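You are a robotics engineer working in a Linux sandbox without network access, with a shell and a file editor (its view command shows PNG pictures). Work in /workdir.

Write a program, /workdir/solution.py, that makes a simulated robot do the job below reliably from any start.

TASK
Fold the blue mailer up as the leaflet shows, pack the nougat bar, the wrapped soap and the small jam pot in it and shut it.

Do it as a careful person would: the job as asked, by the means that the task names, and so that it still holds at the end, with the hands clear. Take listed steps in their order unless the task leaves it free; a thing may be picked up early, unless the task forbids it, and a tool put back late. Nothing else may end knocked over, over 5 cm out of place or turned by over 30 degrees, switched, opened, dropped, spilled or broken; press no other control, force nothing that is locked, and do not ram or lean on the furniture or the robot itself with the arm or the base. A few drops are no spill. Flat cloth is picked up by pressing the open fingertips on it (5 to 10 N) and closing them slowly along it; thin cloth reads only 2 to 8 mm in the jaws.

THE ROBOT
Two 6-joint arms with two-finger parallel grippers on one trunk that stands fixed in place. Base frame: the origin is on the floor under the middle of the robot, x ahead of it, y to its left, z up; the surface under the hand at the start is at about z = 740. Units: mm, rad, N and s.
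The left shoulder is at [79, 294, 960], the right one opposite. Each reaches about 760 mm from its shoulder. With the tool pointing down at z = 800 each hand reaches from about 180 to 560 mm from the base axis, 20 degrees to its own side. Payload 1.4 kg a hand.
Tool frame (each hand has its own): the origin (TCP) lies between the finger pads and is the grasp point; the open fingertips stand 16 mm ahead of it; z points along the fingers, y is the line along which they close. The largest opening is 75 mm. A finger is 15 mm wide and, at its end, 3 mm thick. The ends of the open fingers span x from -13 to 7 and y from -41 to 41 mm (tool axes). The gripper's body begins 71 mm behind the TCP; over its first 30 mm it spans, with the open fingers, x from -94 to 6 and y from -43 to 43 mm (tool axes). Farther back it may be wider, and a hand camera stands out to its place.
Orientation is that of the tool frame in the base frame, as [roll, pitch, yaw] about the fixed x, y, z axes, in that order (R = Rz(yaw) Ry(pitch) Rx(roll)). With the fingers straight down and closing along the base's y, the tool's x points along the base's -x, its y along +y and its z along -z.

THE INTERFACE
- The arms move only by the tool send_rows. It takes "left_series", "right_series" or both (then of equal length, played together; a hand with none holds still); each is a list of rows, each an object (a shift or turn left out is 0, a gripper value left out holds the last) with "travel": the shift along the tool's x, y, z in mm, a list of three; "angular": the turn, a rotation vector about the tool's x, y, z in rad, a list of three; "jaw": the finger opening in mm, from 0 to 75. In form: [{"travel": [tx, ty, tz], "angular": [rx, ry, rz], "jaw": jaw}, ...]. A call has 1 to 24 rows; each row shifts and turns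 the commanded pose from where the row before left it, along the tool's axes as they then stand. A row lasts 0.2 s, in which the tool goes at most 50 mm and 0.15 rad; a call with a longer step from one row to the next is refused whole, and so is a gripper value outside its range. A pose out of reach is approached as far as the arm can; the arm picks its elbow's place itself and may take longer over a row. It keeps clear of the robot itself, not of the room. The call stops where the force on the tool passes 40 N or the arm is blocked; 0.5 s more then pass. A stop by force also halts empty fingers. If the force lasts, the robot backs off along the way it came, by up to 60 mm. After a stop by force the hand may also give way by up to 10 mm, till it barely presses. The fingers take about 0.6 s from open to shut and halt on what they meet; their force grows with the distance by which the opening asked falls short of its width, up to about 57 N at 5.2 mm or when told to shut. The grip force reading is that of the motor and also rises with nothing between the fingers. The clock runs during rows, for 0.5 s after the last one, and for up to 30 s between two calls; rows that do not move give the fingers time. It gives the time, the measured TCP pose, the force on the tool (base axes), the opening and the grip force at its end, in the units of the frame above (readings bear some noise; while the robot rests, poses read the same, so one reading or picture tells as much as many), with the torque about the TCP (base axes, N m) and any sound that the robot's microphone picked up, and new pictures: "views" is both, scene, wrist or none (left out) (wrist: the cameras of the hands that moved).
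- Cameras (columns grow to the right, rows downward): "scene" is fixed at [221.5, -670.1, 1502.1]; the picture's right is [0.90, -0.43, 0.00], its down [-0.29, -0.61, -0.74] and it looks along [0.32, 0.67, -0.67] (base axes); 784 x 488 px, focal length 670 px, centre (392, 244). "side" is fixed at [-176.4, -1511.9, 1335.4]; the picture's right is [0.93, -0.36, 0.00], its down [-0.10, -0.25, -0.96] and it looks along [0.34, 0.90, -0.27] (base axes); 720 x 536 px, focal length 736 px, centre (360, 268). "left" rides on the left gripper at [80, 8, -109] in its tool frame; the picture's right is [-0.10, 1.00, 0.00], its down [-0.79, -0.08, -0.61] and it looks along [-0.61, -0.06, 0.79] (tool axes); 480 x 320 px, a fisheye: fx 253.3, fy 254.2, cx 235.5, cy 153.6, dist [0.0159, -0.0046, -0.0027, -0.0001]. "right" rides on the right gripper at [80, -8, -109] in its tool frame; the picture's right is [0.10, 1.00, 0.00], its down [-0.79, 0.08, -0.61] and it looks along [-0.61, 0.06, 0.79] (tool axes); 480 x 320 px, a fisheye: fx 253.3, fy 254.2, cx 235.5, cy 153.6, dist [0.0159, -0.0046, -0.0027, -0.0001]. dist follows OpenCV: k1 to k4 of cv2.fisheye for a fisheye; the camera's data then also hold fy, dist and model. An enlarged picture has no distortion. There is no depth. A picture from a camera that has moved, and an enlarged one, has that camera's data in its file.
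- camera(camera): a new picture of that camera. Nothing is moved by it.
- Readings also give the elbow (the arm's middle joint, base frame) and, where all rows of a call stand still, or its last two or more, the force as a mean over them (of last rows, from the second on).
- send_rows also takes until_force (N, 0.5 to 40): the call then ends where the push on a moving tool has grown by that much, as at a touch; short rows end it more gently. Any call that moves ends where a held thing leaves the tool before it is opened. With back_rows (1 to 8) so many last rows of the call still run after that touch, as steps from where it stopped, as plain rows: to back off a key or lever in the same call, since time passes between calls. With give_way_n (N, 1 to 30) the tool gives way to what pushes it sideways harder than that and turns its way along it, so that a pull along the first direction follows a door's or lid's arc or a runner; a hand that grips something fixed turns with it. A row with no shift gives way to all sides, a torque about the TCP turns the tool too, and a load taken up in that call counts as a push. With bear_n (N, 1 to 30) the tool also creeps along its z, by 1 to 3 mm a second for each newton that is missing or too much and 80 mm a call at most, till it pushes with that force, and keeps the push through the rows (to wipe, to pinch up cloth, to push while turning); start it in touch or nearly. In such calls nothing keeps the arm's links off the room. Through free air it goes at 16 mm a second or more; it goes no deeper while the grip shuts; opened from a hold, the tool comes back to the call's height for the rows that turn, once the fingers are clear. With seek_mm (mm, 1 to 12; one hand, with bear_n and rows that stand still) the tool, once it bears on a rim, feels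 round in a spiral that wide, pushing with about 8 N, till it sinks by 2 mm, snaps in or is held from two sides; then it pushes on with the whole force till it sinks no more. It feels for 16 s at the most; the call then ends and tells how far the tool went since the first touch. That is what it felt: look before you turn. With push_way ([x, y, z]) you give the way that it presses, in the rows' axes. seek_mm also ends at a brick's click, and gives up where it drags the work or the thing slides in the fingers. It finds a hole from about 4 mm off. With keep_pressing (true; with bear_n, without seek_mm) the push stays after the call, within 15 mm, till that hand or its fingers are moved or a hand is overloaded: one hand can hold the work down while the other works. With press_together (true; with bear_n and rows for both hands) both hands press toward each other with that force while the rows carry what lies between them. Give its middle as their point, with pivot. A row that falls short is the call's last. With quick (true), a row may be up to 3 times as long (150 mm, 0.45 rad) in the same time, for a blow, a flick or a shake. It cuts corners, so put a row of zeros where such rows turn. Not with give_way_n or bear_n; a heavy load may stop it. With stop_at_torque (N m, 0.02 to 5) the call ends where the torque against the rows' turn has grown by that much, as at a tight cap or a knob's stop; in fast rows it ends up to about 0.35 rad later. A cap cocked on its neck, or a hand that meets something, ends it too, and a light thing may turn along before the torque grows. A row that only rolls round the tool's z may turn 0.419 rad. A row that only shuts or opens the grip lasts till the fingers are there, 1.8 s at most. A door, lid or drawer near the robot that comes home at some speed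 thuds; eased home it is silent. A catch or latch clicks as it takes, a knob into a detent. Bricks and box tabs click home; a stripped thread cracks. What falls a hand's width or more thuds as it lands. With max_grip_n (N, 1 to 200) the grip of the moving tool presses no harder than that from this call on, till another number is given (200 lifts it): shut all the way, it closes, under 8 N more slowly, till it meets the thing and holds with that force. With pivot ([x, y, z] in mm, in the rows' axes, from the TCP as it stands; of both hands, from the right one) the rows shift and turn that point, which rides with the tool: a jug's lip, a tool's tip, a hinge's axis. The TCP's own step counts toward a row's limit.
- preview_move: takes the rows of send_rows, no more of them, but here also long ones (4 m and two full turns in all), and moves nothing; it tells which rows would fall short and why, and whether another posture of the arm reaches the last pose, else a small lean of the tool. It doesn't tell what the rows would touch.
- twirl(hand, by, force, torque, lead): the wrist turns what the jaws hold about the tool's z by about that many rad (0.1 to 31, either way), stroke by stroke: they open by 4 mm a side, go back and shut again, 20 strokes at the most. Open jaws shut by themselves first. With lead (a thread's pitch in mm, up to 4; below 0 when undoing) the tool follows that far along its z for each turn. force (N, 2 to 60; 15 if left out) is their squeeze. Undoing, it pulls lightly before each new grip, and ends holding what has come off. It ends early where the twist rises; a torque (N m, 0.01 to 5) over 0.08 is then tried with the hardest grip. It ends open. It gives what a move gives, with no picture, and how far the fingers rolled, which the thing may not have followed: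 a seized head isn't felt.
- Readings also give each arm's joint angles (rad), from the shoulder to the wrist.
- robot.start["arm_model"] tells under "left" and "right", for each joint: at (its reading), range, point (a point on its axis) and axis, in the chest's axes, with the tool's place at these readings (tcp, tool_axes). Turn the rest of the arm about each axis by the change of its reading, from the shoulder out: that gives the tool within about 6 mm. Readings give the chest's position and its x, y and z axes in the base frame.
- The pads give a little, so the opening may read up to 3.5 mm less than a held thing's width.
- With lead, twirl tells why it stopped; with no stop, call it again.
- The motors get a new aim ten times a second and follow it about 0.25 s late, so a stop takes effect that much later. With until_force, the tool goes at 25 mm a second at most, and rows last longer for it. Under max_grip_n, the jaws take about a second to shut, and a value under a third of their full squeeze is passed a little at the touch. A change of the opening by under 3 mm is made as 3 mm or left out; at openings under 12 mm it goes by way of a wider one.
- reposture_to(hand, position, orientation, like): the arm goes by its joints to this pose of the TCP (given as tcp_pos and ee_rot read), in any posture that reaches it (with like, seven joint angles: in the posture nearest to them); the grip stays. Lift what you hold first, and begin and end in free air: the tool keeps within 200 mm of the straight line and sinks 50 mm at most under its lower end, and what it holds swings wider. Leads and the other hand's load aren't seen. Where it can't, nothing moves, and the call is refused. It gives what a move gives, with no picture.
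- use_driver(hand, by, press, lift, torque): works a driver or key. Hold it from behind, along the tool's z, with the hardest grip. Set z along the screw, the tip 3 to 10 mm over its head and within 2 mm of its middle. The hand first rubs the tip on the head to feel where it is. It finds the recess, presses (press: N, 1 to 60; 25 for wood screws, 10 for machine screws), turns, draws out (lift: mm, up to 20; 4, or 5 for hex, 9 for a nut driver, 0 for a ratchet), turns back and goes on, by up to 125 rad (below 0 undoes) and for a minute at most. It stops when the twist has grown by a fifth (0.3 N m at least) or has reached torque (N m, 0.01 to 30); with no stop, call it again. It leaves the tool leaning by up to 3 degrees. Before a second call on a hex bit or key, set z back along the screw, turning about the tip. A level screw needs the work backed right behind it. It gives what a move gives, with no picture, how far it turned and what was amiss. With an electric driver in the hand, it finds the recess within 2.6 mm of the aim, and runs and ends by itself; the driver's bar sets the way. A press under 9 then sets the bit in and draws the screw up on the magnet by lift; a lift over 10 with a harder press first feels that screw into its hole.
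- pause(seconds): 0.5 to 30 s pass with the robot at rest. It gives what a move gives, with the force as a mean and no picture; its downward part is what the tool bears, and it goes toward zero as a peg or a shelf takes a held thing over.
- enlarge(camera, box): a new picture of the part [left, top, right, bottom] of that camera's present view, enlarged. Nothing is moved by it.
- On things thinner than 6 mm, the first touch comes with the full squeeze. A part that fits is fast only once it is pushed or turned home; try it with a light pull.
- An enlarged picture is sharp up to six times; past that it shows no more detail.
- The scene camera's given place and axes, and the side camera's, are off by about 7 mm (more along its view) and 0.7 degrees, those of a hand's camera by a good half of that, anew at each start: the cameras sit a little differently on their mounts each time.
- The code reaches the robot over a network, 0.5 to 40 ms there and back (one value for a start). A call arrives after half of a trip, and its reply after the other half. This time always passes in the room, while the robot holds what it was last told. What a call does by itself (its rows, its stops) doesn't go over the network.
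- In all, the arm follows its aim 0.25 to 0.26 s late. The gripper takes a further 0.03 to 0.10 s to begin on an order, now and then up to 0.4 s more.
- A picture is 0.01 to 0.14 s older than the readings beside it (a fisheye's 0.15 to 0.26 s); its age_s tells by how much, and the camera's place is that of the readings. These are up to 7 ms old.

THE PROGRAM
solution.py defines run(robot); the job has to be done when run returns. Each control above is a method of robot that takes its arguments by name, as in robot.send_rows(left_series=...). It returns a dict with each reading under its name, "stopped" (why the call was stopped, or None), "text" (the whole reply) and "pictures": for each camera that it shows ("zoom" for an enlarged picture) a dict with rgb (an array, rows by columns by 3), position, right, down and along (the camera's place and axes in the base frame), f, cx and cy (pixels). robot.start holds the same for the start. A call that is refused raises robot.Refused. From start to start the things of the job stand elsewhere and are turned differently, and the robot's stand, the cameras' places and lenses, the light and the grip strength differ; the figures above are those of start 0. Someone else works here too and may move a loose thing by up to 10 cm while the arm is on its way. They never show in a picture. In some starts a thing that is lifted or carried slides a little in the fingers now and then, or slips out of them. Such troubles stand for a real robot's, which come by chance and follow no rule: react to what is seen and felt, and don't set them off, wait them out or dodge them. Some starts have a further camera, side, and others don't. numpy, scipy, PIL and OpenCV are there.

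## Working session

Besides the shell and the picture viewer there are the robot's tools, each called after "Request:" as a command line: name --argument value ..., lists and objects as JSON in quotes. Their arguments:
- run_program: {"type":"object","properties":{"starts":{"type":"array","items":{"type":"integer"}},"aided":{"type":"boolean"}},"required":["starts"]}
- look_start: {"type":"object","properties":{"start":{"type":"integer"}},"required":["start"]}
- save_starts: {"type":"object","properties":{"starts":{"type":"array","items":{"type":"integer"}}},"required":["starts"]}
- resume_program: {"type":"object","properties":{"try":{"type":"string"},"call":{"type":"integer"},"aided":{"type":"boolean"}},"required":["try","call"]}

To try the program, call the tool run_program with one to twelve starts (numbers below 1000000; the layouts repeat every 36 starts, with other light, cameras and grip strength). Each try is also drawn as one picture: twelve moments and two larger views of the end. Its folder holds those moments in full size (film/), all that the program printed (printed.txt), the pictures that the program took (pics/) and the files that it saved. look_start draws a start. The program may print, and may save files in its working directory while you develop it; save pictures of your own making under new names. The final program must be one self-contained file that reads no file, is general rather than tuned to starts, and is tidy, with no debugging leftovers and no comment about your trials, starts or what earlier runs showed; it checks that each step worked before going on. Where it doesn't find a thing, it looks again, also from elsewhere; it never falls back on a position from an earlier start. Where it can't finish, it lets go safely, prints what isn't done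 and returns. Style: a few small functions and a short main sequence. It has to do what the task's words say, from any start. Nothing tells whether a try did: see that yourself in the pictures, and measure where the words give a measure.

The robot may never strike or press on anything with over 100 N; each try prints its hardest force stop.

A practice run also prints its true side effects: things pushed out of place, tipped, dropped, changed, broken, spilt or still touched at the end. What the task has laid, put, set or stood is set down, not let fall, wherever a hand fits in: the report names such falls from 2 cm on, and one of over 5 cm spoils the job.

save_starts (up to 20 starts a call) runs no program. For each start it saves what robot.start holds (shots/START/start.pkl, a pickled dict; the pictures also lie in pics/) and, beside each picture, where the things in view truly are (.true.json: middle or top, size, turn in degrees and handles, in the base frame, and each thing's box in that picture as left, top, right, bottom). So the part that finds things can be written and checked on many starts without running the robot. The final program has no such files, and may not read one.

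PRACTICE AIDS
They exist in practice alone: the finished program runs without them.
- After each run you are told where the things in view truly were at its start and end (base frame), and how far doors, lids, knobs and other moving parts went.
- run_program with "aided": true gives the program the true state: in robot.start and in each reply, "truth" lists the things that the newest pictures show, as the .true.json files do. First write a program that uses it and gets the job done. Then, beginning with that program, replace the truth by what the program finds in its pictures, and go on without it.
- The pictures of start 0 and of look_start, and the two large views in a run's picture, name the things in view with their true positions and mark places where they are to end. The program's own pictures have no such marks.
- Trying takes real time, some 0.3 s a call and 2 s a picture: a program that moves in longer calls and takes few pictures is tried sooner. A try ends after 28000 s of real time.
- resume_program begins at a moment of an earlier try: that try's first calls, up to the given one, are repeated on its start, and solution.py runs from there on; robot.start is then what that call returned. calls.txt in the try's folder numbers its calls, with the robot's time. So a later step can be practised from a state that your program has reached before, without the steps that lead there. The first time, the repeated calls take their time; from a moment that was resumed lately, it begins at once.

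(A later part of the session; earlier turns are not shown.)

```bash
cd /workdir; cat src/a_geom.py src/c_robot.py
```

```text
"""Folds the blue mailer, packs the nougat bar, the soap and the jam pot in it and shuts it.

Lengths are in mm, angles in degrees (joints in rad) and poses are 4 x 4 matrices. The mailer's frame
has its origin in the middle of the base panel, U toward the lid, V to the left and Z up.
"""
import re
from collections import namedtuple

import cv2
import numpy as np
from numpy.linalg import norm
from scipy.spatial.transform import Rotation

LEFT, RIGHT = 'left', 'right'
SIDE = {LEFT: 1, RIGHT: -1}
OTHER = {LEFT: RIGHT, RIGHT: LEFT}
U, V, Z = np.eye(3)
TABLE = 740.
CARD = 2.5


class Stuck(Exception):
    """A step of the job could not be done."""


# ---------------------------------------------------------------- poses

def vec(*values):
    return np.array(values, float)


def sin(angle):
    return np.sin(np.radians(angle))


def cos(angle):
    return np.cos(np.radians(angle))


def heading(way):
    return np.degrees(np.arctan2(way[1], way[0]))


def rot(axis, angle):
    return cv2.Rodrigues(axis * np.radians(angle))[0]


def rotvec(turn):
    return Rotation.from_matrix(turn[:3, :3]).as_rotvec()


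def pose(turn=np.eye(3), place=(0, 0, 0)):
    result = np.eye(4)
    result[:3, :3], result[:3, 3] = turn, place
    return result


def shift(x=0, y=0, z=0):
    return pose(place=(x, y, z))


def inv(frame):
    return pose(frame[:3, :3].T, -frame[:3, :3].T @ frame[:3, 3])


def apply(frame, points):
    return np.asarray(points, float) @ frame[:3, :3].T + frame[:3, 3]


def about(point, axis, angle):
    turn = rot(axis, angle)
    return pose(turn, point - turn @ point)


def twist(frame):
    """A small pose as six numbers: the turn as mm of arc at 200 mm, and the shift."""
    return np.r_[200 * rotvec(frame), frame[:3, 3]]


def untwist(x):
    return pose(cv2.Rodrigues(x[:3] / 200)[0], x[3:6])


def blend(a, b, part):
    step = twist(inv(a) @ b)
    return a @ untwist(step * part)


def steps_between(a, b, step, turn):
    x = twist(inv(a) @ b)
    return max(1, int(np.ceil(max(norm(x[3:]) / step, np.degrees(norm(x[:3]) / 200) / turn))))


def on_table(x, y, yaw):
    return pose(rot(Z, yaw), (x, y, TABLE + CARD / 2))


def least_squares(residual, x, rounds):
    """Gauss-Newton; gives the solution and its information matrix."""
    for _ in range(rounds):
        r = residual(x)
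        jac = np.stack([(residual(x + .01 * d) - r) / .01 for d in np.eye(len(x))], 1)
        x = x - np.linalg.lstsq(jac, r, rcond=None)[0]
    return x, jac.T @ jac


# ---------------------------------------------------------------- the mailer's shape

def mailer_panels():
    """name: (parent, a point of the crease, the crease's axis, outline), all as in the flat blank."""
    panels = {
        'base': (None, None, None, [(-56.5, -93.3), (56.5, -93.3), (56.5, 93.3), (-56.5, 93.3)]),
        'front': ('base', -56.5 * U, V, [(-56.5, -91), (-56.5, 91), (-117.7, 91), (-117.7, 10), (-111, 8),
                                         (-107.5, 0), (-111, -8), (-117.7, -10), (-117.7, -91)]),
        'back': ('base', 56.5 * U, -V, [(56.5, -91), (117.7, -91), (117.7, 91), (56.5, 91)]),
        'lid': ('back', 117.7 * U, -V, [(117.7, -82), (227.5, -82), (227.5, 82), (117.7, 82)]),
        'tuck': ('lid', 227.5 * U, -V, [(227.5, -78), (262, -78), (270, -76), (277, -71), (281, -64), (282.5, -57),
                                        (282.5, 57), (281, 64), (277, 71), (270, 76), (262, 78), (227.5, 78)])}
    ear = [(60.3, 89.9), (115.3, 89.9), (113.5, 118), (100, 143.3), (64, 143.3), (60.3, 139.5)]
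    for hand, s in SIDE.items():
        for name, parent, crease, outline in (
                ('front ear', 'front', 89.9, [(-u, v) for u, v in ear]),
                ('back ear', 'back', 89.9, ear),
                ('outer', 'base', 93.3, [(-56.5, 93.3), (56.5, 93.3), (58, 98), (58, 154.3), (-58, 154.3), (-58, 98)]),
                ('top', hand + ' outer', 154.3, [(-54, 154.3), (54, 154.3), (54, 161.1), (-54, 161.1)]),
                ('inner', hand + ' top', 161.1, [(-54, 161.1), (54, 161.1), (51, 221.3), (-51, 221.3)]),
                ('wing', 'lid', 82, [(121, 82), (221, 82), (202.5, 135), (167, 135), (147, 122.5), (132, 108.5),
                                     (124, 96)])):
            panels[f'{hand} {name}'] = (parent, s * crease * V, s * U, [(u, s * v) for u, v in outline])
    return panels


PANELS = mailer_panels()


def panel_frames(folds):
    """Where each panel of the flat blank gets to when the creases are folded by these angles."""
    frames = {'base': np.eye(4)}
    for name, (parent, point, axis, _) in PANELS.items():
        if parent:
            frames[name] = frames[parent] @ about(point, axis, folds[name]) if name in folds else frames[parent]
    return frames


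def panel(name, **folds):
    return panel_frames(folds)[name]


def inside(outline, points):
    a = np.asarray(outline, float)
    b = np.roll(a, -1, 0)
    x, y = points[:, :1], points[:, 1:2]
    crossing = a[:, 0] + (b[:, 0] - a[:, 0]) * (y - a[:, 1]) / (b[:, 1] - a[:, 1] + 1e-12)
    return (((a[:, 1] > y) != (b[:, 1] > y)) & (x < crossing)).sum(1) % 2 == 1


def edge_points():
    """Points along all outlines: their panel, place, outward way and whether the card is cut there."""
    owner, places, ways = [], [], []
    for index, (*_, outline) in enumerate(PANELS.values()):
        corners = np.c_[outline, np.zeros(len(outline))]
        for a, b in zip(corners, np.roll(corners, -1, 0)):
            count = int(norm(b - a) // 5)
            out = np.cross(b - a, Z) / norm(b - a)
            out = -out if inside(outline, ((a + b) / 2 + .3 * out)[None])[0] else out
            owner += [index] * count
            places += [a + (b - a) * (k + .5) / count for k in range(count)]
            ways += [out] * count
    places, ways = np.array(places), np.array(ways)
    joined = np.any([inside(outline, places + .8 * ways) for *_, outline in PANELS.values()], 0)
    return np.array(owner), places, ways, ~joined


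EDGE_PANEL, EDGE_PLACE, EDGE_OUT, EDGE_CUT = edge_points()


# ---------------------------------------------------------------- the arms

TIP = vec(-1.5, 0, 16)
SAG = np.radians([0, .06, 0, .46, .3, 0])
GIVE = SAG + 1 / vec(200, 280, 240, 20, 14, 10)
FLAW_SPREAD = np.r_[200 * np.radians([.5, .7, .7, 3, 2, 4]), [1] * 3, [6] * 3, [1.4] * 3, [10] * 3]
SIX = [0, 1, 3, 4, 5, 6]


class Blocked(Stuck):
    """A move was stopped by force."""


def read_pose(reply, hand):
    return pose(Rotation.from_euler('xyz', reply[hand + '_ee_rot']).as_matrix(), reply[hand + '_tcp_pos'])


def read_joints(reply, hand):
    return np.array(reply[hand + '_joint angles'])[SIX]


def facing(way, camera_side):
    """The tool's axes with the fingers along way and the camera toward camera_side."""
    z = way / norm(way)
    y = np.cross(z, camera_side) / norm(np.cross(z, camera_side))
    return np.stack([np.cross(y, z), y, z], 1)


def leaning(azimuth, lean=0, tilt=0, roll=0):
    """The tool's axes, pointing down and by lean toward azimuth, with the camera behind."""
    return rot(Z, azimuth) @ rot(V, -lean) @ rot(U, tilt) @ rot(Z, roll) @ facing(-Z, -U)


def tool_at(axes, place, point=TIP):
    """The tool's pose that brings its point to the place."""
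    return pose(axes, np.asarray(place, float) - axes @ point)


def fingertip(side, opening):
    return TIP + side * opening / 2 * V


class Arm:
    """An arm's kinematics, the flaws of its readings (joints, camera, shoulder) and its present aim."""

    def __init__(self, start, hand):
        model, chest = start['arm_model'][hand], np.array(start['chest position'])
        self.rest, self.limits = np.array(model['at'])[SIX], np.array(model['range'])[SIX]
        self.points, self.axes = np.array(model['point'])[SIX] + chest, np.array(model['axis'])[SIX]
        self.axes /= norm(self.axes, axis=1)[:, None]
        self.tool = pose(Rotation.from_matrix(np.array(model['tool_axes']).T).as_matrix(), model['tcp'] + chest)
        self.hand, self.flaws, self.tip_offset = hand, np.zeros(18), np.zeros(3)
        self.mount = inv(read_pose(start, hand)) @ camera_pose(start['pictures'][hand])
        self.goal, self.sent, self.push = read_pose(start, hand), read_pose(start, hand), np.zeros(3)

    def forward(self, joints):
        """The tool's pose, and a point and the way of each joint's axis."""
        frame, points, axes = np.eye(4), [], []
        for point, axis, angle in zip(self.points, self.axes, np.degrees(joints - self.rest)):
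            points.append(apply(frame, point))
            axes.append(frame[:3, :3] @ axis)
            frame = frame @ about(point, axis, angle)
        return frame @ self.tool, np.array(points), np.array(axes)

    def inverse(self, target, joints):
        for _ in range(30):
            tool, points, axes = self.forward(joints)
            error = np.r_[target[:3, 3] - tool[:3, 3], 200 * rotvec(target @ inv(tool))]
            if norm(error) < .05:
                break
            jac = np.vstack([np.cross(axes, tool[:3, 3] - points).T, 200 * axes.T])
            change = np.linalg.solve(jac.T @ jac + 25 * np.eye(6), jac.T @ error)
            joints = np.clip(joints + change * min(1, .5 / (abs(change).max() + 1e-9)), *self.limits.T)
        return joints, norm(error)

    def sagged(self, joints):
        """The joints' angles with the wrist's bending under the hand's weight."""
        tool, points, axes = self.forward(joints)
        moment = .7 * apply(tool, (-44, 0, -100)) + .35 * points[5] + .45 * points[4] - 1.5 * points
        return joints + SAG * (np.cross(moment, -9.81e-3 * Z) * axes).sum(1)

    def true_camera(self, sagged, carried, flaws):
        wrist = self.forward(sagged + flaws[:6] / 200)[0]
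        shoulder = shift(*self.points[0]) @ untwist(flaws[12:]) @ shift(*-self.points[0])
        return shoulder @ wrist @ carried @ untwist(flaws[6:12])

    def true_tool(self, joints, read=None):
        carried = self.mount if read is None else inv(self.forward(joints)[0]) @ read @ self.mount
        return self.true_camera(self.sagged(joints), carried, self.flaws) @ inv(self.mount) @ shift(*self.tip_offset)

    def command(self, goal, push, joints):
        """The pose to ask for so that the tool truly is at the goal and pushes there with that force."""
        asked = goal
        for _ in range(3):
            joints, miss = self.inverse(asked, joints)
            tool, points, axes = self.forward(joints)
            asked = goal @ inv(self.true_tool(joints)) @ tool
        torques = np.cross(axes, apply(tool, TIP) - points) @ push / 1000
        return self.forward(joints + GIVE * torques)[0] @ inv(tool) @ asked, joints, miss

    def bearing(self, place):
        return heading(place[:2] - self.points[0, :2])

    def ease(self, goals):
        """How far these poses keep from the joints' ends and from the trunk; below 0 they are out of reach."""
        joints, worst = vec(-np.radians(self.bearing(goals[0][:3, 3])), 1, 1.2, .5, 1.57, 0), 1
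        for goal in goals:
            _, joints, miss = self.command(goal, np.zeros(3), joints)
            room = min(apply(goal, (0, 0, -240))[0] - 125, (goal @ self.mount)[0, 3] - 170)
            worst = min(worst, room / 150, abs(joints[:, None] - self.limits).min() - miss / 50)
        return worst


class Bot:
    """The robot, with what it knows of the mailer: its pose (box) and the angles of its creases (folds)."""

    def __init__(self, robot):
        self.robot, self.reply = robot, robot.start
        self.arms = {hand: Arm(robot.start, hand) for hand in SIDE}
        self.box, self.folds, self.clicks = np.eye(4), {}, 0

    def opening(self, hand):
        return self.reply[hand + '_grip_width']

    def measured(self, hand):
        return self.arms[hand].true_tool(read_joints(self.reply, hand), read_pose(self.reply, hand))

    def aim(self, hand):
        """The hand's present aim in the mailer's frame."""
        return inv(self.box) @ self.arms[hand].goal

    def move(self, hand, *goals, **how):
        """Like go, with the poses in the mailer's frame."""
        self.go(hand, *[self.box @ goal for goal in goals], **how)

    def go(self, hand, *goals, jaw=None, push=(0, 0, 0), step=40, turn=7, **options):
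        """Moves through true poses; jaw is one opening or one for each pose, push a force in the mailer's axes."""
        arm, way = self.arms[hand], []
        goals, push = goals or [arm.goal], self.box[:3, :3] @ push
        jaws = np.broadcast_to(np.array(jaw, float), len(goals))
        for k, goal in enumerate(goals):
            count = max(steps_between(arm.goal, goal, step, turn), 1 + (not way and norm(push - arm.push) > 1))
            for part in np.arange(1, count + 1) / count:
                way.append((blend(arm.goal, goal, part), jaws[k] * part + jaws[max(k - 1, 0)] * (1 - part)))
            arm.goal = goal
        ticks, joints = [], read_joints(self.reply, hand)
        for k, (goal, opening) in enumerate(way):
            force = arm.push + (push - arm.push) * min(1, (k + 1) / min(len(way), 3))
            asked, joints, _ = arm.command(goal, force, joints)
            ticks.append((asked, opening))
        arm.push = push
        self.send(hand, ticks, options)

    def send(self, hand, ticks, options, again=2):
        """Sends commanded poses with their openings, and goes on after a stop that was not by force."""
        arm, other, played, rows = self.arms[hand], self.arms[OTHER[hand]], [], []
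        while ticks and len(rows) < 24:
            target, opening = ticks[0]
            count = steps_between(arm.sent, target, 49, 8.3)
            played.append((blend(arm.sent, target, 1 / count), opening))
            step, arm.sent = inv(arm.sent) @ played[-1][0], played[-1][0]
            rows.append({'travel': step[:3, 3].tolist(), 'angular': rotvec(step).tolist()})
            if not np.isnan(opening):
                rows[-1]['jaw'] = float(np.clip(opening, 0, 75))
            ticks = ticks[count == 1:]
        self.reply = self.robot.send_rows(**{hand + '_series': rows}, **options)
        text, stopped = self.reply['text'], self.reply['stopped']
        self.clicks += sum(line.count('click') for line in text.splitlines() if line.startswith('heard'))
        if stopped or 'out of reach' in text:
            arm.sent = read_pose(self.reply, hand)
            ticks = played[int(re.findall(r'row (\d+)', stopped or '')[0]) - 1 if 'row' in str(stopped) else -1:] + ticks
            again -= 1
        if stopped:
            held, other.sent = other.sent, read_pose(self.reply, other.hand)
            if 'left the tool' not in stopped:
                for each in arm, other:
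                    each.goal, each.push = self.measured(each.hand), np.zeros(3)
                raise Blocked(f'the {hand} hand met something')
            self.send(other.hand, [(held, np.nan)], {}, 0)
        if ticks and again >= 0:
            self.send(hand, ticks, options, again)

    def park(self, hand, **how):
        self.go(hand, tool_at(leaning(0), (285, SIDE[hand] * 330, 950)), **how)

    def photograph(self, hand):
        """A picture from the hand's camera, with that camera's true pose."""
        self.reply = self.robot.pause(seconds=.5)
        arm, joints = self.arms[hand], read_joints(self.reply, hand)
        picture = self.robot.camera(camera=hand)['pictures'][hand]
        carried = inv(arm.forward(joints)[0]) @ camera_pose(picture)
        return picture, arm.true_camera(arm.sagged(joints), carried, arm.flaws)

    def look(self, hand, loose={}, slack=5):
        """Brings the mailer's pose and the loose folds up to date from the hand's camera."""
        picture, camera = self.photograph(hand)
        box, spread = on_table(*self.box[:2, 3], heading(self.box[:, 0])), vec(2, 2, 2 * slack, slack, slack, 1.5)
        starts = [(box, self.folds)] + [(box, {**self.folds, name: self.folds.get(name, 0) + s * loose[name]})
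                                        for name in loose for s in (-1, 1) if loose[name] >= 8]
        if 'back' not in self.folds:
            found = find_blank([(picture, camera)], heading(box[:, 0]) + np.arange(-24, 25, 3))
            starts += [] if found is None else [(found, self.folds)]
        count, view, folds, _ = max((fit_mailer(picture, inv(box) @ camera, folds, spread, loose)
                                     for box, folds in starts), key=lambda fit: fit[0])
        if count >= 35:
            self.box, self.folds = camera @ inv(view), folds
        return count >= 35


# ---------------------------------------------------------------- calibration

def measure_blank(bot, hand, sights):
    """Fits the flat blank in the hand's picture and adds that sight to the list."""
    picture, camera = bot.photograph(hand)
    arm, joints = bot.arms[hand], read_joints(bot.reply, hand)
    found = find_blank([(picture, camera)], heading(bot.box[:, 0]) + np.arange(-24, 25, 2))
    count, view, _, information = max((fit_mailer(picture, inv(box) @ camera, {}, np.full(6, 100), {})
                                       for box in (bot.box, found) if box is not None), key=lambda fit: fit[0])
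    if count >= 60:
        doubt = .4 * np.linalg.inv(information) + np.diag([.6] * 3 + [.7] * 3) ** 2
        carried = inv(arm.forward(joints)[0]) @ camera_pose(picture)
        sights.append((hand, arm.sagged(joints), carried, view, np.linalg.cholesky(np.linalg.inv(doubt)).T))


def solve_flaws(bot, sights):
    """Finds the blank's pose and both arms' flaws from all sights; gives the worst sight's misfit."""
    def unpack(x):
        return on_table(x[0], x[1], x[2] / 3), {LEFT: x[3:21], RIGHT: x[21:]}

    def residual(x):
        box, flaws = unpack(x)
        misfits = [weight @ twist(inv(box @ view) @ bot.arms[hand].true_camera(sagged, carried, flaws[hand]))
                   for hand, sagged, carried, view, weight in sights]
        return np.concatenate([x[3:] / np.tile(FLAW_SPREAD, 2)] + misfits)

    x = np.r_[bot.box[:2, 3], 3 * heading(bot.box[:, 0]), bot.arms[LEFT].flaws, bot.arms[RIGHT].flaws]
    x = least_squares(residual, x, 2)[0]
    bot.box, flaws = unpack(x)
    for hand in SIDE:
        bot.arms[hand].flaws = flaws[hand]
    return norm(residual(x)[36:].reshape(-1, 6), axis=1).max(initial=0)


def survey_blank(bot, hand, sights):
    """Looks at the blank in several postures, last from so near that the fingertips show against it."""
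    arm = bot.arms[hand]
    for lean, tilt, roll, height in ((10, 0, 0, 170), (10, 20, 70, 120), (35, 0, 60, 130), (40, -15, -10, 90),
                                     (30, 10, -70, 130), (0, -20, -70, 110), (0, 0, 0, 70)):
        middle = apply(bot.box, 30 * U)
        turns = [leaning(arm.bearing(middle), lean + extra, tilt, roll) for extra in sorted(range(-30, 45, 5), key=abs)]
        goals = [pose(axes, middle + height * (Z - axes[:, 2] * (1, 1, 0))) for axes in turns]
        goal = next((goal for goal in goals if arm.ease([goal]) > .08), None)
        if goal is not None:
            bot.go(hand, goal, jaw=75)
            measure_blank(bot, hand, sights)
            if solve_flaws(bot, sights) > 9:
                return False
    picture = bot.robot.enlarge(camera=hand, box=[150, 90, 330, 170])['pictures']['zoom']
    offset = find_tips(picture, inv(read_pose(bot.reply, hand)) @ camera_pose(picture), bot.opening(hand))
    if offset is not None:
        arm.tip_offset = offset
    return offset is not None and sum(sight[0] == hand for sight in sights) >= 6


def calibrate(bot):
    """Learns where the hands truly are, with the flat blank as the target; starts anew if that was moved."""
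    views = [(picture, camera_pose(picture)) for picture in bot.robot.start['pictures'].values()]
    for _ in range(3):
        found, sights = find_blank(views, range(-90, 91, 3)), []
        if found is not None:
            bot.box = found
            for hand in SIDE:
                measure_blank(bot, hand, sights)
            solve_flaws(bot, sights)
            bot.park(LEFT)
            if survey_blank(bot, RIGHT, sights):
                bot.park(RIGHT)
                if survey_blank(bot, LEFT, sights):
                    bot.park(LEFT)
                    return
        for hand in SIDE:
            bot.arms[hand].flaws = np.zeros(18)
            bot.go(hand, tool_at(leaning(-20 * SIDE[hand]), (320, SIDE[hand] * 170, 950)))
        views = [bot.photograph(hand) for hand in SIDE]
    raise Stuck('the flat mailer was not found')
```

```bash
cd /workdir; cat src/d_fold.py
```

```text
# ---------------------------------------------------------------- front and back walls

PINCH_V = -25
FINGER = np.array([(x, s * y, z) for z, y, xs in ((16, 3, (5, -8)), (5, 4.5, (6, -17)), (-5, 6, (6.5, -25)),
                                                  (-15, 7.5, (7, -34)), (-25, 9, (8, -45)), (-37, 13, (9, -60)))
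                   for x in xs for s in (1, -1)], float)


def up(height):
    return shift(z=height)


def sweep(start, end, step):
    return np.linspace(start, end, int(abs(end - start) / step) + 2)[1:]


def shut(bot, hand, **how):
    """Closes the fingers where they are and gives the opening."""
    grip = bot.aim(hand)
    bot.move(hand, up(1) @ grip, up(.5) @ grip, grip, jaw=0, **how)
    return bot.opening(hand)


def pry_pose(tilt, opening=72, back=0):
    """One fingertip on the base just inside the front crease, the other beyond the front wall's edge."""
    return tool_at(rot(V, tilt) @ facing(-Z, -V), (-47 - back, PINCH_V, CARD / 2), fingertip(-1, opening))


def slide_into_reach(bot):
    """Slides the blank a little, away from the goods and the leaflet, if its front wall is hard to reach."""
    arm, old = bot.arms[RIGHT], apply(bot.box, EDGE_PLACE)
    needed = up(45) @ pry_pose(-14), pry_pose(-14), pry_pose(34)
    changes = [(x, y, turn) for x in (0, -25, 25, 50) for y in range(0, -181, -30) for turn in range(-40, 41, 10)]
    best, box = -np.inf, bot.box
    for x, y, turn in sorted(changes, key=lambda change: norm(vec(*change) * (1, 1, 4))):
        moved = shift(x, y) @ bot.box @ pose(rot(Z, turn))
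        new = apply(moved, EDGE_PLACE)
        left_edge = np.where(abs(new[:, :1] - old[:, 0]) < 25, old[:, 1], -70).max(1)
        if (best < .1 and new[:, 0].max() < max(old[:, 0].max() + 10, 600) and new[:, 0].min() > old[:, 0].min() - 30
                and (new[:, 1] < left_edge + 3).all()):
            best, box = max((best, box), (arm.ease([moved @ goal for goal in needed]), moved), key=lambda pair: pair[0])
    if not np.allclose(box, bot.box):
        spots = [tool_at(leaning(arm.bearing(bot.box[:3, 3]), 10), apply(bot.box, (u, v, CARD / 2)))
                 for u in (-15, 40) for v in (0, -55)]
        spot = inv(bot.box) @ max(spots, key=lambda spot: arm.ease([spot, box @ inv(bot.box) @ spot]))
        bot.move(RIGHT, up(60) @ spot, up(5) @ spot, jaw=70)
        bot.move(RIGHT, spot, step=2, push=-10 * Z)
        bot.box = box
        bot.move(RIGHT, spot, step=10, turn=3, push=-10 * Z)
        bot.move(RIGHT, up(60) @ spot, step=20)


def hover_at_front(bot):
    """Comes over the front wall and looks until the blank is found right under the hand."""
    for _ in range(4):
        bot.move(RIGHT, up(45) @ pry_pose(-2), jaw=72)
        before = bot.box
        if not bot.look(RIGHT, {'front': 8}):
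            bot.move(RIGHT, shift(0, -40, 150) @ pry_pose(-15))
            bot.look(RIGHT, {'front': 8})
        elif norm(twist(inv(before) @ bot.box)) < 20:
            return
        slide_into_reach(bot)
    raise Stuck('the front wall was not found')


def pry_front(bot, press):
    """Holds the base down with one finger while the other catches the front wall's edge and tips it up."""
    bot.move(RIGHT, up(4) @ pry_pose(-2), jaw=72)
    bot.move(RIGHT, pry_pose(-2), step=2, push=-press * Z)
    bot.move(RIGHT, *[pry_pose(-2, back=-k) for k in (.2, .4, .6)], jaw=0, max_grip_n=10, push=-press * Z)
    width = bot.opening(RIGHT)
    bot.move(RIGHT, *[pry_pose(tilt, width, 36 - width / 2) for tilt in sweep(0, 32, 5)], push=-press * Z)
    bot.go(RIGHT, jaw=75, push=-press * Z, max_grip_n=200)
    bot.folds['front'] = bot.folds.get('front', 0) * .6 + 12


def front_grip(angle, height, v=PINCH_V, skew=0):
    """The fingers on both faces of the front wall, with their tips so high above its crease."""
    return panel('front', front=angle) @ tool_at(rot(Z, skew) @ facing(U, -V), (-56.5 - height, v, 0))


def pinch_front(bot):
    """Gets one finger under the half-raised front wall and lifts it upright between both."""
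    lean, rest = 14, bot.folds['front']

    def edge(angle):
        return apply(panel('front', front=angle), (-117.7, PINCH_V, -CARD / 2))

    depth = (edge(rest)[2] - .75) / cos(lean)

    def width(angle):
        return depth * cos(lean + angle) / sin(lean + angle) + CARD

    def fork(angle, extra=0):
        return tool_at(rot(V, -lean) @ facing(-Z, -V), edge(angle), fingertip(1, width(angle) + extra) - depth * Z)

    bot.move(RIGHT, shift(-7, 0, 30) @ fork(rest, 8), shift(-7, 0, 1) @ fork(rest, 8), jaw=min(75, width(rest) + 8))
    bot.move(RIGHT, fork(rest, 4), step=4)
    bot.move(RIGHT, *map(fork, np.linspace(rest, rest + 3, 5)), jaw=0, max_grip_n=12, push=-5 * Z)
    bot.move(RIGHT, *map(fork, sweep(rest + 3, rest + 13, 3)), push=-5 * Z)
    bot.move(RIGHT, *map(fork, sweep(rest + 13, 90 - lean, 6)), jaw=0, max_grip_n=200, push=-6 * Z)
    bot.move(RIGHT, front_grip(88, 63 - depth), push=-4 * Z)
    bot.folds['front'] = 87
    if 1.5 < bot.opening(RIGHT) < 4.5 and bot.look(RIGHT, {'front': 2}):
        u, v, _ = apply(inv(bot.box @ panel('front', **bot.folds)) @ bot.measured(RIGHT), TIP)
        return -56.5 - u, v
    bot.go(RIGHT, jaw=50)
    bot.folds['front'] = rest


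def take_front_wall(bot):
    """Ends with the front wall upright in the right hand; gives the grip's height and place along it."""
    press = 25
    slide_into_reach(bot)
    for _ in range(8):
        hover_at_front(bot)
        try:
            if bot.folds['front'] < 17:
                pry_front(bot, press)
            elif grip := pinch_front(bot):
                return grip
        except Blocked:
            press -= 4
            bot.go(RIGHT, jaw=75, max_grip_n=200)
    raise Stuck('the front wall could not be raised')


def crease_walls(bot, grip):
    """Hangs the blank from its front wall; the left hand takes a back ear and overbends both walls."""
    hinge = pose(rot(Z, 20) @ rot(U, 35), (300, -80, 980)) @ shift(56.5)
    bot.move(RIGHT, up(60) @ front_grip(85, *grip), up(220) @ front_grip(62, *grip),
             inv(bot.box) @ hinge @ front_grip(62, *grip), step=25, turn=6)
    hanging = 28
    bot.box = hinge @ about(-56.5 * U, V, 62 - hanging)

    def ear_grip(v=100):
        return tool_at(facing(-V, -U), (88, v, 0))

    bot.move(LEFT, ear_grip(200), jaw=70)
    bot.move(LEFT, ear_grip(), step=25)
    if not 1.3 < shut(bot, LEFT) < 4.5:
        raise Stuck('the back ear was not caught')

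    def bent(front, back=0, v=100):
        return about(-56.5 * U, V, hanging - front) @ panel('back', back=back) @ ear_grip(v)

    bot.move(LEFT, *map(bent, sweep(hanging, 148, 7)))
    bot.move(LEFT, *map(bent, sweep(148, 15, 7)))
    bot.move(LEFT, *[bent(15, angle) for angle in sweep(0, 160, 7)])
    bot.robot.pause(seconds=4)
    bot.move(LEFT, *[bent(15, angle) for angle in sweep(160, 80, 7)], bent(28, 70))
    bot.go(LEFT, jaw=60)
    bot.move(LEFT, bent(28, 70, 190))
    bot.park(LEFT)


def lay_down(bot, grip, place):
    """Sets the blank down there and holds it by the upright front wall, clear of the left ears."""
    bot.box = place
    bot.move(RIGHT, up(150) @ front_grip(62, *grip), up(40) @ front_grip(70, *grip), up(2) @ front_grip(88, *grip),
             step=20)
    bot.move(RIGHT, front_grip(75, *grip), front_grip(62, *grip), jaw=36)
    bot.move(RIGHT, front_grip(62, 100, -55, 25))
    bot.folds = {'front': 57, 'back': 66}
    if not bot.look(RIGHT, {'front': 8, 'back': 8, 'lid': 4}, slack=10):
        raise Stuck('the blank was not found after laying it down')
    angle = bot.folds['front']
    bot.move(RIGHT, *[front_grip(angle + 2, height, -55, 25) for height in (80, 50, 33)], jaw=30, step=20)
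    bot.move(RIGHT, *[front_grip(angle + more, 33, -55, 25) for more in (4, 6, 8, 10)], jaw=0)
    if not 1.3 < bot.opening(RIGHT) < 4.5:
        raise Stuck('the front wall was not caught again')
    bot.move(RIGHT, front_grip(90, 33, -55, 25), push=-4 * Z)
    bot.box, bot.folds['front'] = place, 90
    bot.move(RIGHT, front_grip(90, 33, -55, 25), step=15, push=-10 * Z)


# ---------------------------------------------------------------- ears

def rod(side, azimuth, pitch):
    """The tool's axes with the shut fingers reaching in from that side, turned by azimuth toward the lid."""
    return facing(vec(sin(azimuth) * cos(pitch), -side * cos(azimuth) * cos(pitch), -sin(pitch)),
                  vec(-cos(azimuth), -side * sin(azimuth), 0))


def front_ear_path(side):
    """The shut fingers sweep the front ear round until it nearly lies on the front wall."""
    axes = facing(vec(.18, -.84 if side > 0 else .36, -1), side * V)
    wall, path = panel('front', front=90), []
    finger = (FINGER - TIP) @ axes.T @ wall[:3, :3]
    finger = finger[finger[:, 0] > -22]
    for angle in (-25, 0, 20, 40, 60, 80, 100, 120, 135, 150, 160, 168, 174):
        normal = vec(0, -side * sin(angle), cos(angle))
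        touch = vec(-91.5, side * (89.9 + 38 * cos(angle)), 38 * sin(angle)) - normal * CARD / 2
        path.append(tool_at(axes, apply(wall, touch - finger[(finger @ normal).argmax()] * (0, 1, 1))))
    return path


def back_ear_path(side, wall):
    azimuth, pitch, height = (46, 40, 24) if side > 0 else (80, 56, 30)
    way = ((0, -22, 172), (0, -16, 124), (.05, 2, 127), (.2, 20, 122), (.5, 34, 106), (.75, 37, 86), (.9, 29, 64),
           (1, 18, 55), (1, 10, 52), (1, 5, 52))
    return [tool_at(rod(side, 25 + part * (azimuth - 25), 32 + part * (pitch - 32)),
                    apply(panel('back', back=wall), (56.5 + height, side * v, off))) for part, off, v in way]


def fold_ears(bot, hand):
    """Overbends both ears of the hand's side so that they stay turned in."""
    side = SIDE[hand]
    front, back = front_ear_path(side), back_ear_path(side, bot.folds['back'])
    walls = {'back': 4, 'lid': 3}
    bot.move(hand, shift(0, side * 40, 90) @ front[0], jaw=0)
    bot.look(hand, walls)
    bot.move(hand, shift(0, side * 10, 30) @ front[0], front[0])
    bot.move(hand, *front[1:-3], step=15)
    bot.move(hand, *front[-3:], front[-1], push=-4 * U)
    bot.move(hand, front[-5], front[-7], shift(0, side * 20, 70) @ front[-7])
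    bot.folds[hand + ' front ear'] = 87
    bot.move(hand, shift(-30, side * 40, 90) @ back[0])
    bot.look(hand, {**walls, hand + ' front ear': 5})
    back = back_ear_path(side, bot.folds['back'] - 2 * (side > 0))
    bot.move(hand, *back[:2])
    bot.move(hand, *back[2:], step=15)
    bot.move(hand, back[-3], shift(-10, side * 10, 70) @ back[-3])
    bot.folds[hand + ' back ear'] = 87


def notch_pose(u=0, height=47):
    """The left hand's shut fingers lie across the upper edges of both left ears."""
    return tool_at(rod(1, 20, 12), (u, 73, height))


def press_ears(bot):
    """Pressing on the left ears pulls the front and back walls upright; the right hand lets go."""
    bot.move(LEFT, shift(0, 10, 10) @ notch_pose(38, 96), notch_pose(38, 96))
    bot.move(LEFT, notch_pose(38, 63), step=12, push=-6 * Z)
    bot.move(LEFT, notch_pose(30, 61), notch_pose(20, 57), notch_pose(10, 52), notch_pose(), step=6, push=-8 * Z)
    bot.move(LEFT, notch_pose(0, 47.5), push=-18 * Z)
    grip = bot.aim(RIGHT)
    bot.go(RIGHT, jaw=40)
    bot.move(RIGHT, grip @ up(-50), shift(0, -60, 40) @ grip @ up(-50))
    bot.folds.update({'front': 90, 'back': 91, 'lid': 0})


def astride_axes(side, tilt, lean):
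    return rot(U, -side * tilt) @ rot(V, -lean) @ facing(-Z, -U)


def at_ears(side, v, height):
    return tool_at(astride_axes(side, 0, 38), (7, side * v, height))


def pinch_ears(bot):
    """Eases the left hand till the walls lean out a little, then the right hand clamps both right ears."""
    change = up(6)
    bot.move(RIGHT, shift(-60, -90, 20) @ bot.aim(RIGHT), tool_at(leaning(0, 25), (-45, -185, 120)),
             tool_at(leaning(90), (-45, -185, 120)), tool_at(leaning(90), (-5, -140, 95)))
    for _ in range(6):
        bot.move(LEFT, change @ bot.aim(LEFT), push=-3 * Z)
        bot.look(RIGHT, {'front': 3, 'back': 3, 'lid': 3, 'right front ear': 5, 'right back ear': 5}, slack=3)
        front, back = bot.folds['front'], bot.folds['back']
        if 84 < min(front, back) and max(front, back) < 88.7:
            break
        change = shift(np.clip((front - back) / 2, -2, 2), 0, np.clip((front + back - 173) / 4, -3, 3))
    grip = at_ears(-1, 89.9, 11)
    bot.move(RIGHT, tool_at(leaning(90), (-60, -150, 110)), shift(-52, -40, 100) @ grip, shift(-40, 0, 80) @ grip,
             shift(-30, 0, 53) @ grip, jaw=44)
    bot.move(RIGHT, up(3) @ grip, step=15)
    bot.move(RIGHT, up(2) @ grip, up(1) @ grip, grip, jaw=0)
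    if not 1.3 < bot.opening(RIGHT) < 4.5:
        raise Stuck('the right ears were not caught')
    bot.folds.update({'right front ear': 90, 'right back ear': 90})
    rod_pose = bot.aim(LEFT)
    bot.move(LEFT, up(5) @ rod_pose, up(45) @ rod_pose, shift(-20, 80, 75) @ rod_pose)


# ---------------------------------------------------------------- side walls

def astride(side, height, opening=9):
    """One finger on each face of the side wall."""
    return tool_at(astride_axes(side, 0, 30), (-8, side * (94.5 - opening / 2), height))


def caliper(side, fold, low=32):
    """One fingertip backs the upright outer wall, the other holds the inner wall at that fold."""
    along = np.interp(fold, (90, 150), (45, 51))
    inner = (vec(93.3 - 6.8 * sin(fold / 2), 61 + 6.8 * cos(fold / 2)) + along * vec(-sin(fold), cos(fold))
             + CARD / 2 * vec(cos(fold), sin(fold)))
    span = vec(94.6, low) - inner
    v, z = inner + span / 2
    return tool_at(astride_axes(side, -heading(span), 30), (-8, side * v, z)), norm(span)


def raise_side(bot, hand, place):
    """The other hand lifts the box and lowers this side's flap onto the fingers, which push it up and over."""
    side, holder = SIDE[hand], OTHER[hand]
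    over, width = caliper(side, 70)
    hold, lift = bot.aim(holder), up(25) @ about(-side * 93.3 * V, side * U, 14)

    def finger(v, z, opening=0):
        return tool_at(over[:3, :3], (-8, side * v, z), fingertip(-side, opening))

    bot.go(hand, place @ lift @ at_ears(side, 190, 100), jaw=0)
    bot.move(holder, lift @ hold, inv(bot.box) @ place @ lift @ hold, step=25)
    bot.box = place
    bot.move(hand, *[lift @ at_ears(side, v, height) for v, height in ((130, 24), (84, 24), (84, 24), (130, 30))])
    bot.move(hand, finger(255, 135), finger(260, 55), finger(185, 57))
    bot.move(holder, hold, step=15, push=-5 * Z)
    bot.folds.update({hand + ' outer': 28, hand + ' top': 5, hand + ' inner': 5})
    bot.move(hand, finger(152, 88), finger(120, 98, width / 2), finger(95, 106, width), jaw=(0, width / 2, width), step=20)
    bot.move(hand, finger(72, 105, width), finger(56, 94, width), over, step=15)


def sink_till_click(bot, hand, goals):
    """Goes down through the poses until the push gets firm; tells whether there was a click on the way."""
    clicks = bot.clicks
    for goal in goals:
        bot.move(hand, goal)
        if bot.clicks >= clicks + 2 or bot.reply[hand + '_contact_force'][2] > 18:
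            break
    return bot.clicks >= clicks + 2


def press_tabs(bot, hand):
    """Strokes the inner wall down into its slots and, if its tabs don't both click, presses on its top."""
    side = SIDE[hand]
    bot.move(hand, astride(side, 22), jaw=16)
    bot.move(hand, *[astride(side, height) for height in (22, 21.5, 21, 20.5, 20)], jaw=0, max_grip_n=10)
    home = sink_till_click(bot, hand, [astride(side, height) for height in (18, 16.5, 15, 13, 11)])
    bot.move(hand, astride(side, 19), astride(side, 20), astride(side, 21), astride(side, 76), jaw=22, max_grip_n=200)
    if not home:
        bot.move(hand, *[astride(side, height, 13) for height in (75, 73, 71, 69)], jaw=0)
        sink_till_click(bot, hand, [astride(side, height, 13) for height in (65, 63.5, 62, 60, 58, 55)])
        bot.move(hand, astride(side, 80, 11))


def lock_side(bot, hand):
    """Rolls the inner wall down, squeezes it flat on the ears and presses its tabs into their slots."""
    side, clicks = SIDE[hand], bot.clicks
    rolls, widths = zip(*[caliper(side, fold, np.interp(fold, (90, 150), (32, 13))) for fold in (90, 105, 120, 135, 148)])
    bot.move(hand, *rolls, jaw=widths)
    widths = 38, 32, 25, 18, 11
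    bot.move(hand, *[astride(side, 9 + k, width - 2) for k, width in enumerate(widths)], jaw=widths)
    bot.move(hand, *[astride(side, height) for height in (13.5, 14, 14.5)], jaw=0)
    bot.folds.update({'front': 88, 'back': 88, **{f'{hand} {name}': 90 for name in
                                                  ('front ear', 'back ear', 'outer', 'top', 'inner')}})
    if not 6.5 < bot.opening(hand) < 11:
        raise Stuck(f'the {hand} wall did not roll over')
    for _ in range(3):
        press_tabs(bot, hand)
        if bot.clicks > clicks:
            return
        bot.move(hand, astride(side, 78), astride(side, 76), astride(side, 40), jaw=26)
    raise Stuck(f'the tabs of the {hand} wall did not click')


def hold_side(bot, hand):
    side = SIDE[hand]
    bot.move(hand, *[astride(side, height) for height in (80, 78, 50, 26)], jaw=26)
    bot.move(hand, *[astride(side, height) for height in (25, 24.5, 24)], jaw=0)
    if not 6.5 < bot.opening(hand) < 11:
        raise Stuck(f'the {hand} wall was not caught')


def release_side(bot, hand):
    grip = bot.aim(hand)
    bot.move(hand, up(1) @ grip, up(2) @ grip, up(3) @ grip, shift(-15, 0, 70) @ grip,
             shift(-10, SIDE[hand] * 90, 100) @ grip, jaw=28)


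def carry(bot, hand, place):
    """The hand that holds a side wall takes the tray there."""
    grip = bot.aim(hand)
    bot.move(hand, up(6) @ grip, inv(bot.box) @ place @ up(6) @ grip, step=25, turn=5)
    bot.box = place
    bot.move(hand, grip, push=-4 * Z)


def fold_tray(bot):
    """Steps 2 to 5 of the leaflet; ends with the left wall in the left hand."""
    x = 395 + np.clip(bot.box[0, 3] - 450, 0, 15)
    grip = take_front_wall(bot)
    crease_walls(bot, grip)
    lay_down(bot, grip, on_table(x, -280, -12))
    fold_ears(bot, LEFT)
    press_ears(bot)
    fold_ears(bot, RIGHT)
    pinch_ears(bot)
    raise_side(bot, LEFT, on_table(x - 10, -175, -25))
    lock_side(bot, LEFT)
    hold_side(bot, LEFT)
    release_side(bot, RIGHT)
    raise_side(bot, RIGHT, on_table(x + 5, -175, -10))
    lock_side(bot, RIGHT)
    bot.move(RIGHT, shift(-30, -120) @ astride(-1, 160))
    bot.park(RIGHT)
    carry(bot, LEFT, on_table(x, -185, -40))
```

```bash
cd /workdir; cat src/e_pack.py src/f_close.py
```

```text
# ---------------------------------------------------------------- the goods

Good = namedtuple('Good', 'name length width height tint depth grip_height grip_force slot')
GOODS = (Good('nougat bar', 85, 30, 17, vec(-.10, -.30), 17, 7, 5.5, 2),
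         Good('soap', 58, 40, 20, vec(-.31, -.04), 20, 11.5, 14, 47),
         Good('jam pot', 45, 45, 30, vec(-.06, .22), 6, 15, 14, -45.5))
WOOD = vec(.25, .44)
HANDY_SPOT = vec(405, 25, TABLE)


def footprint(good):
    if good.length == good.width:
        return np.array([rot(Z, angle) @ U for angle in range(0, 360, 15)]) * good.width / 2
    return np.array([(x * good.length / 2, y * good.width / 2, 0) for x, y in ((1, 1), (-1, 1), (-1, -1), (1, -1))])


def match_good(sight, good, middle, reach, cell, yaws):
    """The score and pose of the best match near middle: the good's tint within its outline, bare wood around."""
    picture, camera = sight
    half, count = int(70 / cell), int(reach / cell)
    colours, seen = plan_view(picture, camera, middle[:2] - cell * (half + count), (2 * (half + count) + 1,) * 2, cell,
                              good.height)
    tint = -np.diff(np.log(colours + 6))
    wood = seen & (norm(tint - WOOD, axis=-1) < .2)
    if wood.mean() < .1:
        return 0, None
    tint -= np.median(tint[wood], 0)
    share = tint @ good.tint / (good.tint @ good.tint)
    alike = np.float32(seen * np.clip(share, 0, 1) * (norm(tint - share[..., None] * good.tint, axis=-1) < .14))
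    bare = np.float32(seen & (norm(tint, axis=-1) < .1))
    eye, matches = camera[:3, 3] - (*middle[:2], TABLE + good.height), []
    for yaw in yaws if good.length > good.width else yaws[:1]:
        top = footprint(good) @ rot(Z, yaw).T
        outline = np.r_[top, top + (eye - top) * good.depth / (eye[2] + good.depth)][:, :2]
        shape = np.zeros((2 * half + 1,) * 2, 'f4')
        cv2.fillConvexPoly(shape, cv2.convexHull(np.int32((outline / cell + half) * 16)), 1, shift=4)
        ring = cv2.dilate(shape, np.ones((int(8 / cell) * 2 + 1,) * 2, 'u1')) - shape
        scores = (cv2.matchTemplate(alike, shape / shape.sum() - ring / ring.sum(), cv2.TM_CCORR)
                  * (.4 + .6 * cv2.matchTemplate(bare, ring / ring.sum(), cv2.TM_CCORR)))
        _, score, _, place = cv2.minMaxLoc(scores)
        matches.append((score, *(middle[:2] + cell * (vec(*place) - count)), yaw))
    score, x, y, yaw = max(matches)
    return score, pose(rot(Z, yaw), (x, y, TABLE))


def find_good(sight, good, middles):
    """The score and pose of the good within some 60 mm of any of these places."""
    score, place = max((match_good(sight, good, middle, 60, 3, np.arange(0, 180, 10)) for middle in middles),
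                       key=lambda match: match[0])
    if score > 0:
        score, place = match_good(sight, good, place[:3, 3], 14, 1, heading(place[:, 0]) + np.arange(-12, 12.1, 1.5))
    return score, place


def around(middle, along, across):
    return [middle + (x, y, 0) for x in along for y in across]


def survey_goods(bot, goods, height):
    """Looks over the table from several places; gives the pose of each good that was found."""
    best = {good.name: (.35, None) for good in goods}
    for x, y, azimuth, lean in (270, 200, -20, 0), (400, 200, -60, 5), (500, 90, -10, 15), (380, 20, -80, 10):
        bot.go(LEFT, tool_at(leaning(azimuth, lean), (x, y, TABLE + height)), jaw=75, max_grip_n=200)
        sight = bot.photograph(LEFT)
        for good in goods:
            match = find_good(sight, good, around(vec(200, -130, TABLE), range(0, 601, 100), range(0, 501, 100)))
            best[good.name] = max(best[good.name], match, key=lambda match: match[0])
        if min(score for score, _ in best.values()) > .55:
            break
    return {name: place for name, (_, place) in best.items() if place is not None}


def hand_is_clear(bot, goal, others):
    """Whether the open hand keeps off the tray and the other goods at that pose."""
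    hull = apply(inv(bot.box) @ goal, [(x, y, z) for x, z in ((-100, -55), (10, -55), (55, -90), (100, -110))
                                       for y in (-45, 45)])
    tips = apply(goal, [(x, y, 10) for x in (-18, 12) for y in (-36, 36)])
    return (not np.all(abs(hull[:, :2]) < (70, 140), 1).any()
            and not any(np.all(abs(apply(inv(place), tips)[:, :2]) < (good.length / 2, good.width / 2), 1).any()
                        for good, place in others))


def hover_over(goal):
    return up(45) @ goal @ up(-30)


def plan_grasp(bot, good, place, others):
    """A grasp from which the good can be set into its slot: the poses for taking and for leaving it."""
    arm, middle = bot.arms[LEFT], place[:3, 3]
    bearing = arm.bearing(middle)
    turns = (0, -30, 30, -60, 60, -90) if good.length == good.width else [(heading(place[:, 0]) - bearing + 90) % 180 - 90]
    for lean in 32, 27, 37, 22:
        u = 1.6 * (lean - 32)
        ahead = np.clip(5 - u, -(good.length - good.width) / 2, (good.length - good.width) / 2)
        for turn in turns:
            take = pose(rot(Z, bearing + turn), middle) @ tool_at(leaning(0, lean), (-ahead, 0, good.grip_height))
            if arm.ease([hover_over(take), take]) > .1 and hand_is_clear(bot, take, others):
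                return take, tool_at(leaning(0, lean), (u, good.slot, good.grip_height + CARD / 2 + .5))


def plan_drag(bot, good, place):
    """Poses for the shut fingers on the good's top, here and at a spot where it is easy to take."""
    arm, middle = bot.arms[LEFT], place[:3, 3]
    nearer = -place[:3, 0] * np.sign(place[:3, 0] @ (middle - arm.points[0]))
    plans = []
    for along in 0, good.length / 2 - 13:
        for turn, lean in (0, 25), (0, 38), (0, 46), (0, 10), (-45, 10), (0, 51):
            top = nearer * along + good.height * Z
            plans.append([tool_at(leaning(arm.bearing(spot) + turn, tilt), spot + top, (5, 0, 16))
                          for spot, tilt in ((middle, lean), (HANDY_SPOT, min(lean, 38)))])
    return max(plans, key=lambda plan: min(.12, arm.ease([up(45) @ plan[0], *plan])))


def see_again(bot, good, place):
    """The good's pose from a close look, or None if it is gone."""
    score, place = find_good(bot.photograph(LEFT), good, around(place[:3, 3], (0, -70, 70), (0, -70, 70)))
    return place if score > .42 else None


def stayed(before, after):
    return abs(after[:2, 3] - before[:2, 3]).max() < 12 and abs(after[:, 0] @ before[:, 1]) < sin(10)


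def drag(bot, start, end):
    """Slides a good over the table with the fingertips on its top."""
    bot.go(LEFT, up(20) @ start, up(6) @ start, jaw=0)
    bot.go(LEFT, start, step=2, push=-3.5 * Z)
    bot.go(LEFT, end, step=12, turn=3, push=-3.5 * Z)
    bot.go(LEFT, up(60) @ end, step=20)


def pack(bot, good, take, leave):
    """Takes the good, carries it low to the tray and sets it down in its slot; tells whether it got there."""
    def holding():
        return bot.opening(LEFT) > 12

    bot.go(LEFT, up(30) @ take, take, jaw=min(75, good.width + 22), step=15)
    bot.go(LEFT, *[up(k / 10) @ take for k in range(7)], jaw=0, max_grip_n=good.grip_force)
    if holding():
        bot.go(LEFT, up(36) @ take, step=12)
    if holding():
        bot.go(LEFT, bot.box @ shift(-115, 60 - good.slot, 36) @ leave, step=25, turn=6)
    if holding():
        bot.move(LEFT, shift(-105, 0, 75) @ leave, step=25)
        bot.look(LEFT, {'lid': 2})
        bot.move(LEFT, up(75) @ leave, step=20)
    if holding():
        bot.move(LEFT, up(8) @ leave, step=12)
        bot.move(LEFT, leave, leave, step=3)
    arrived = holding()
    goal = bot.aim(LEFT)
    bot.move(LEFT, goal, goal, goal, up(10) @ goal, jaw=bot.opening(LEFT) + 8, step=5)
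    bot.move(LEFT, up(110) @ goal, shift(-80, 40, 130) @ goal, step=25)
    return arrived


def pack_goods(bot):
    """Packs the goods, those first that can be taken as they lie."""
    left, places = list(GOODS), {}
    for attempt in range(16):
        if any(good.name not in places for good in left):
            places.update(survey_goods(bot, [good for good in left if good.name not in places], 200 + attempt % 3 * 25))
        known = sorted(((good, places[good.name]) for good in left if good.name in places),
                       key=lambda pair: norm(pair[1][:3, 3] - bot.arms[LEFT].points[0]))
        if not known:
            continue

        def grasp_of(good, place):
            return plan_grasp(bot, good, place, [pair for pair in known if pair[0] is not good])

        good, place = next((pair for pair in known if grasp_of(*pair)), known[0])
        grasp = grasp_of(good, place)
        bot.go(LEFT, hover_over(grasp[0]) if grasp else up(45) @ plan_drag(bot, good, place)[0], jaw=75, max_grip_n=200)
        del places[good.name]
        now = see_again(bot, good, place)
        if now is not None and not stayed(place, now):
            places[good.name] = now
        elif now is not None and grasp:
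            if pack(bot, good, *(grasp_of(good, now) or grasp)):
                left = [other for other in left if other is not good]
        elif now is not None:
            drag(bot, *plan_drag(bot, good, now))
        if not left:
            return
    raise Stuck('not packed: ' + ', '.join(good.name for good in left))


# ---------------------------------------------------------------- the lid

def wing_path(side):
    """One finger backs the lid while the other sweeps the wing round; gives poses and openings."""
    pitch, height = (15, 35) if side > 0 else (35, 45)
    lid, axes = panel('lid', back=90), rot(Z, -side * pitch) @ facing(-side * V, -U)
    way = ((-22, 150, 30), (-14, 114, 30), (10, 114, 36), (26, 104, 46), (33, 86, 52), (31, 68, 48), (21, 55, 36),
           (10, 49, 20), (4, 48, 9))
    return ([lid @ tool_at(axes, (117.7 + height, side * v, off), fingertip(np.sign(axes[2, 1]), width))
             for off, v, width in way], [width for *_, width in way])


def squeeze_wing(bot, hand):
    path, widths = wing_path(SIDE[hand])
    bot.move(hand, shift(0, SIDE[hand] * 30, 50) @ path[0], path[0], jaw=widths[0])
    bot.move(hand, *path[1:], jaw=widths[1:], step=15)
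    if not 4.3 < shut(bot, hand) < 9:
        raise Stuck(f'the {hand} wing was not folded')
    bot.folds[hand + ' wing'] = 172


def leave_wing(bot, hand):
    path, widths = wing_path(SIDE[hand])
    bot.move(hand, *path[-2:3:-1], shift(0, SIDE[hand] * 45) @ path[4], shift(0, SIDE[hand] * 70, 70) @ path[4],
             jaw=widths[-2:3:-1] + [widths[4]] * 2)
    bot.folds[hand + ' wing'] = 97


def on_tuck(lid, tuck, along, slant, width=None):
    """The near fingertip on the tuck flap and, unless the width is given, the far one on the lid."""
    frames = panel_frames({'back': 90, 'lid': lid, 'tuck': tuck})
    touch = apply(inv(frames['lid']) @ frames['tuck'], (227.5 + along, -20, -CARD / 2))
    width = width or (touch[2] + CARD / 2) / cos(slant)
    return frames['lid'] @ tool_at(rot(V, slant) @ facing(-U, -V), touch, fingertip(1, width)), width


def on_lid(lid, along, slant, width):
    return panel('lid', back=90, lid=lid) @ tool_at(rot(V, slant) @ facing(-U, -V), (117.7 + along, -20, -CARD / 2),
                                                    fingertip(-1, width))


def fold_tuck(bot):
    """While the left hand holds the lid, the right pushes the tuck flap over and keeps it between its fingers."""
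    start = on_tuck(0, -20, 40, -15, 46)[0]
    bot.move(RIGHT, shift(0, -110) @ start, start, jaw=46)
    for way, towards, force in ((((0, 43, -15), (20, 43, -15), (40, 43, -15)), 25, 7),
                                (((55, 43, -12), (70, 42, -10)), 60, 7), (((85, 39, -7), (100, 35, -3)), 90, 7)):
        bot.move(RIGHT, *[on_tuck(0, *stage, 46)[0] for stage in way], step=10,
                 push=-force * vec(cos(towards), 0, sin(towards)))
    held, width = on_tuck(0, 118, 33, 0)
    bot.move(RIGHT, on_tuck(0, 110, 34, 0, 38)[0], held, jaw=(38, width), push=-5 * Z)


def lower_lid(bot):
    """Brings the lid down with the tuck flap bent in, lets the flap go inside the front wall and presses home."""
    for way, push in ((((12, 10, 34), (25, 24, 36), (40, 39, 36)), -5 * Z), (((52, 40, 36), (59, 40, 36), (65, 40, 36)), (1, 0, -5))):
        poses, widths = zip(*[on_tuck(lid, 120, along, slant) for lid, slant, along in way])
        bot.move(RIGHT, *poses, jaw=widths, step=10, push=push, max_grip_n=10)
    way = (68, 55, 52), (74, 66, 62), (82, 75, 70), (90, 85, 70)
    bot.move(RIGHT, *[on_lid(lid, 65, slant, width) for lid, slant, width in way], jaw=[w for *_, w in way], step=6,
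             push=-7 * Z, max_grip_n=200)
    bot.move(RIGHT, up(90) @ on_lid(90, 65, 85, 70), step=15)
    bot.folds.update({'lid': 90, 'tuck': 90})


def shut_mailer(bot):
    """Steps 6 and 7 of the leaflet."""
    bot.move(RIGHT, shift(-20, -20) @ astride(-1, 130), jaw=26)
    bot.look(RIGHT, {'lid': 2})
    hold_side(bot, RIGHT)
    carry(bot, RIGHT, on_table(bot.box[0, 3], -80, 0))
    bot.move(LEFT, astride(1, 150) @ up(-40))
    bot.look(LEFT, {'lid': 2})
    squeeze_wing(bot, LEFT)
    release_side(bot, RIGHT)
    bot.go(LEFT, push=-8 * Z)
    bot.look(RIGHT, {'lid': 2})
    squeeze_wing(bot, RIGHT)
    leave_wing(bot, RIGHT)
    fold_tuck(bot)
    leave_wing(bot, LEFT)
    lower_lid(bot)
```

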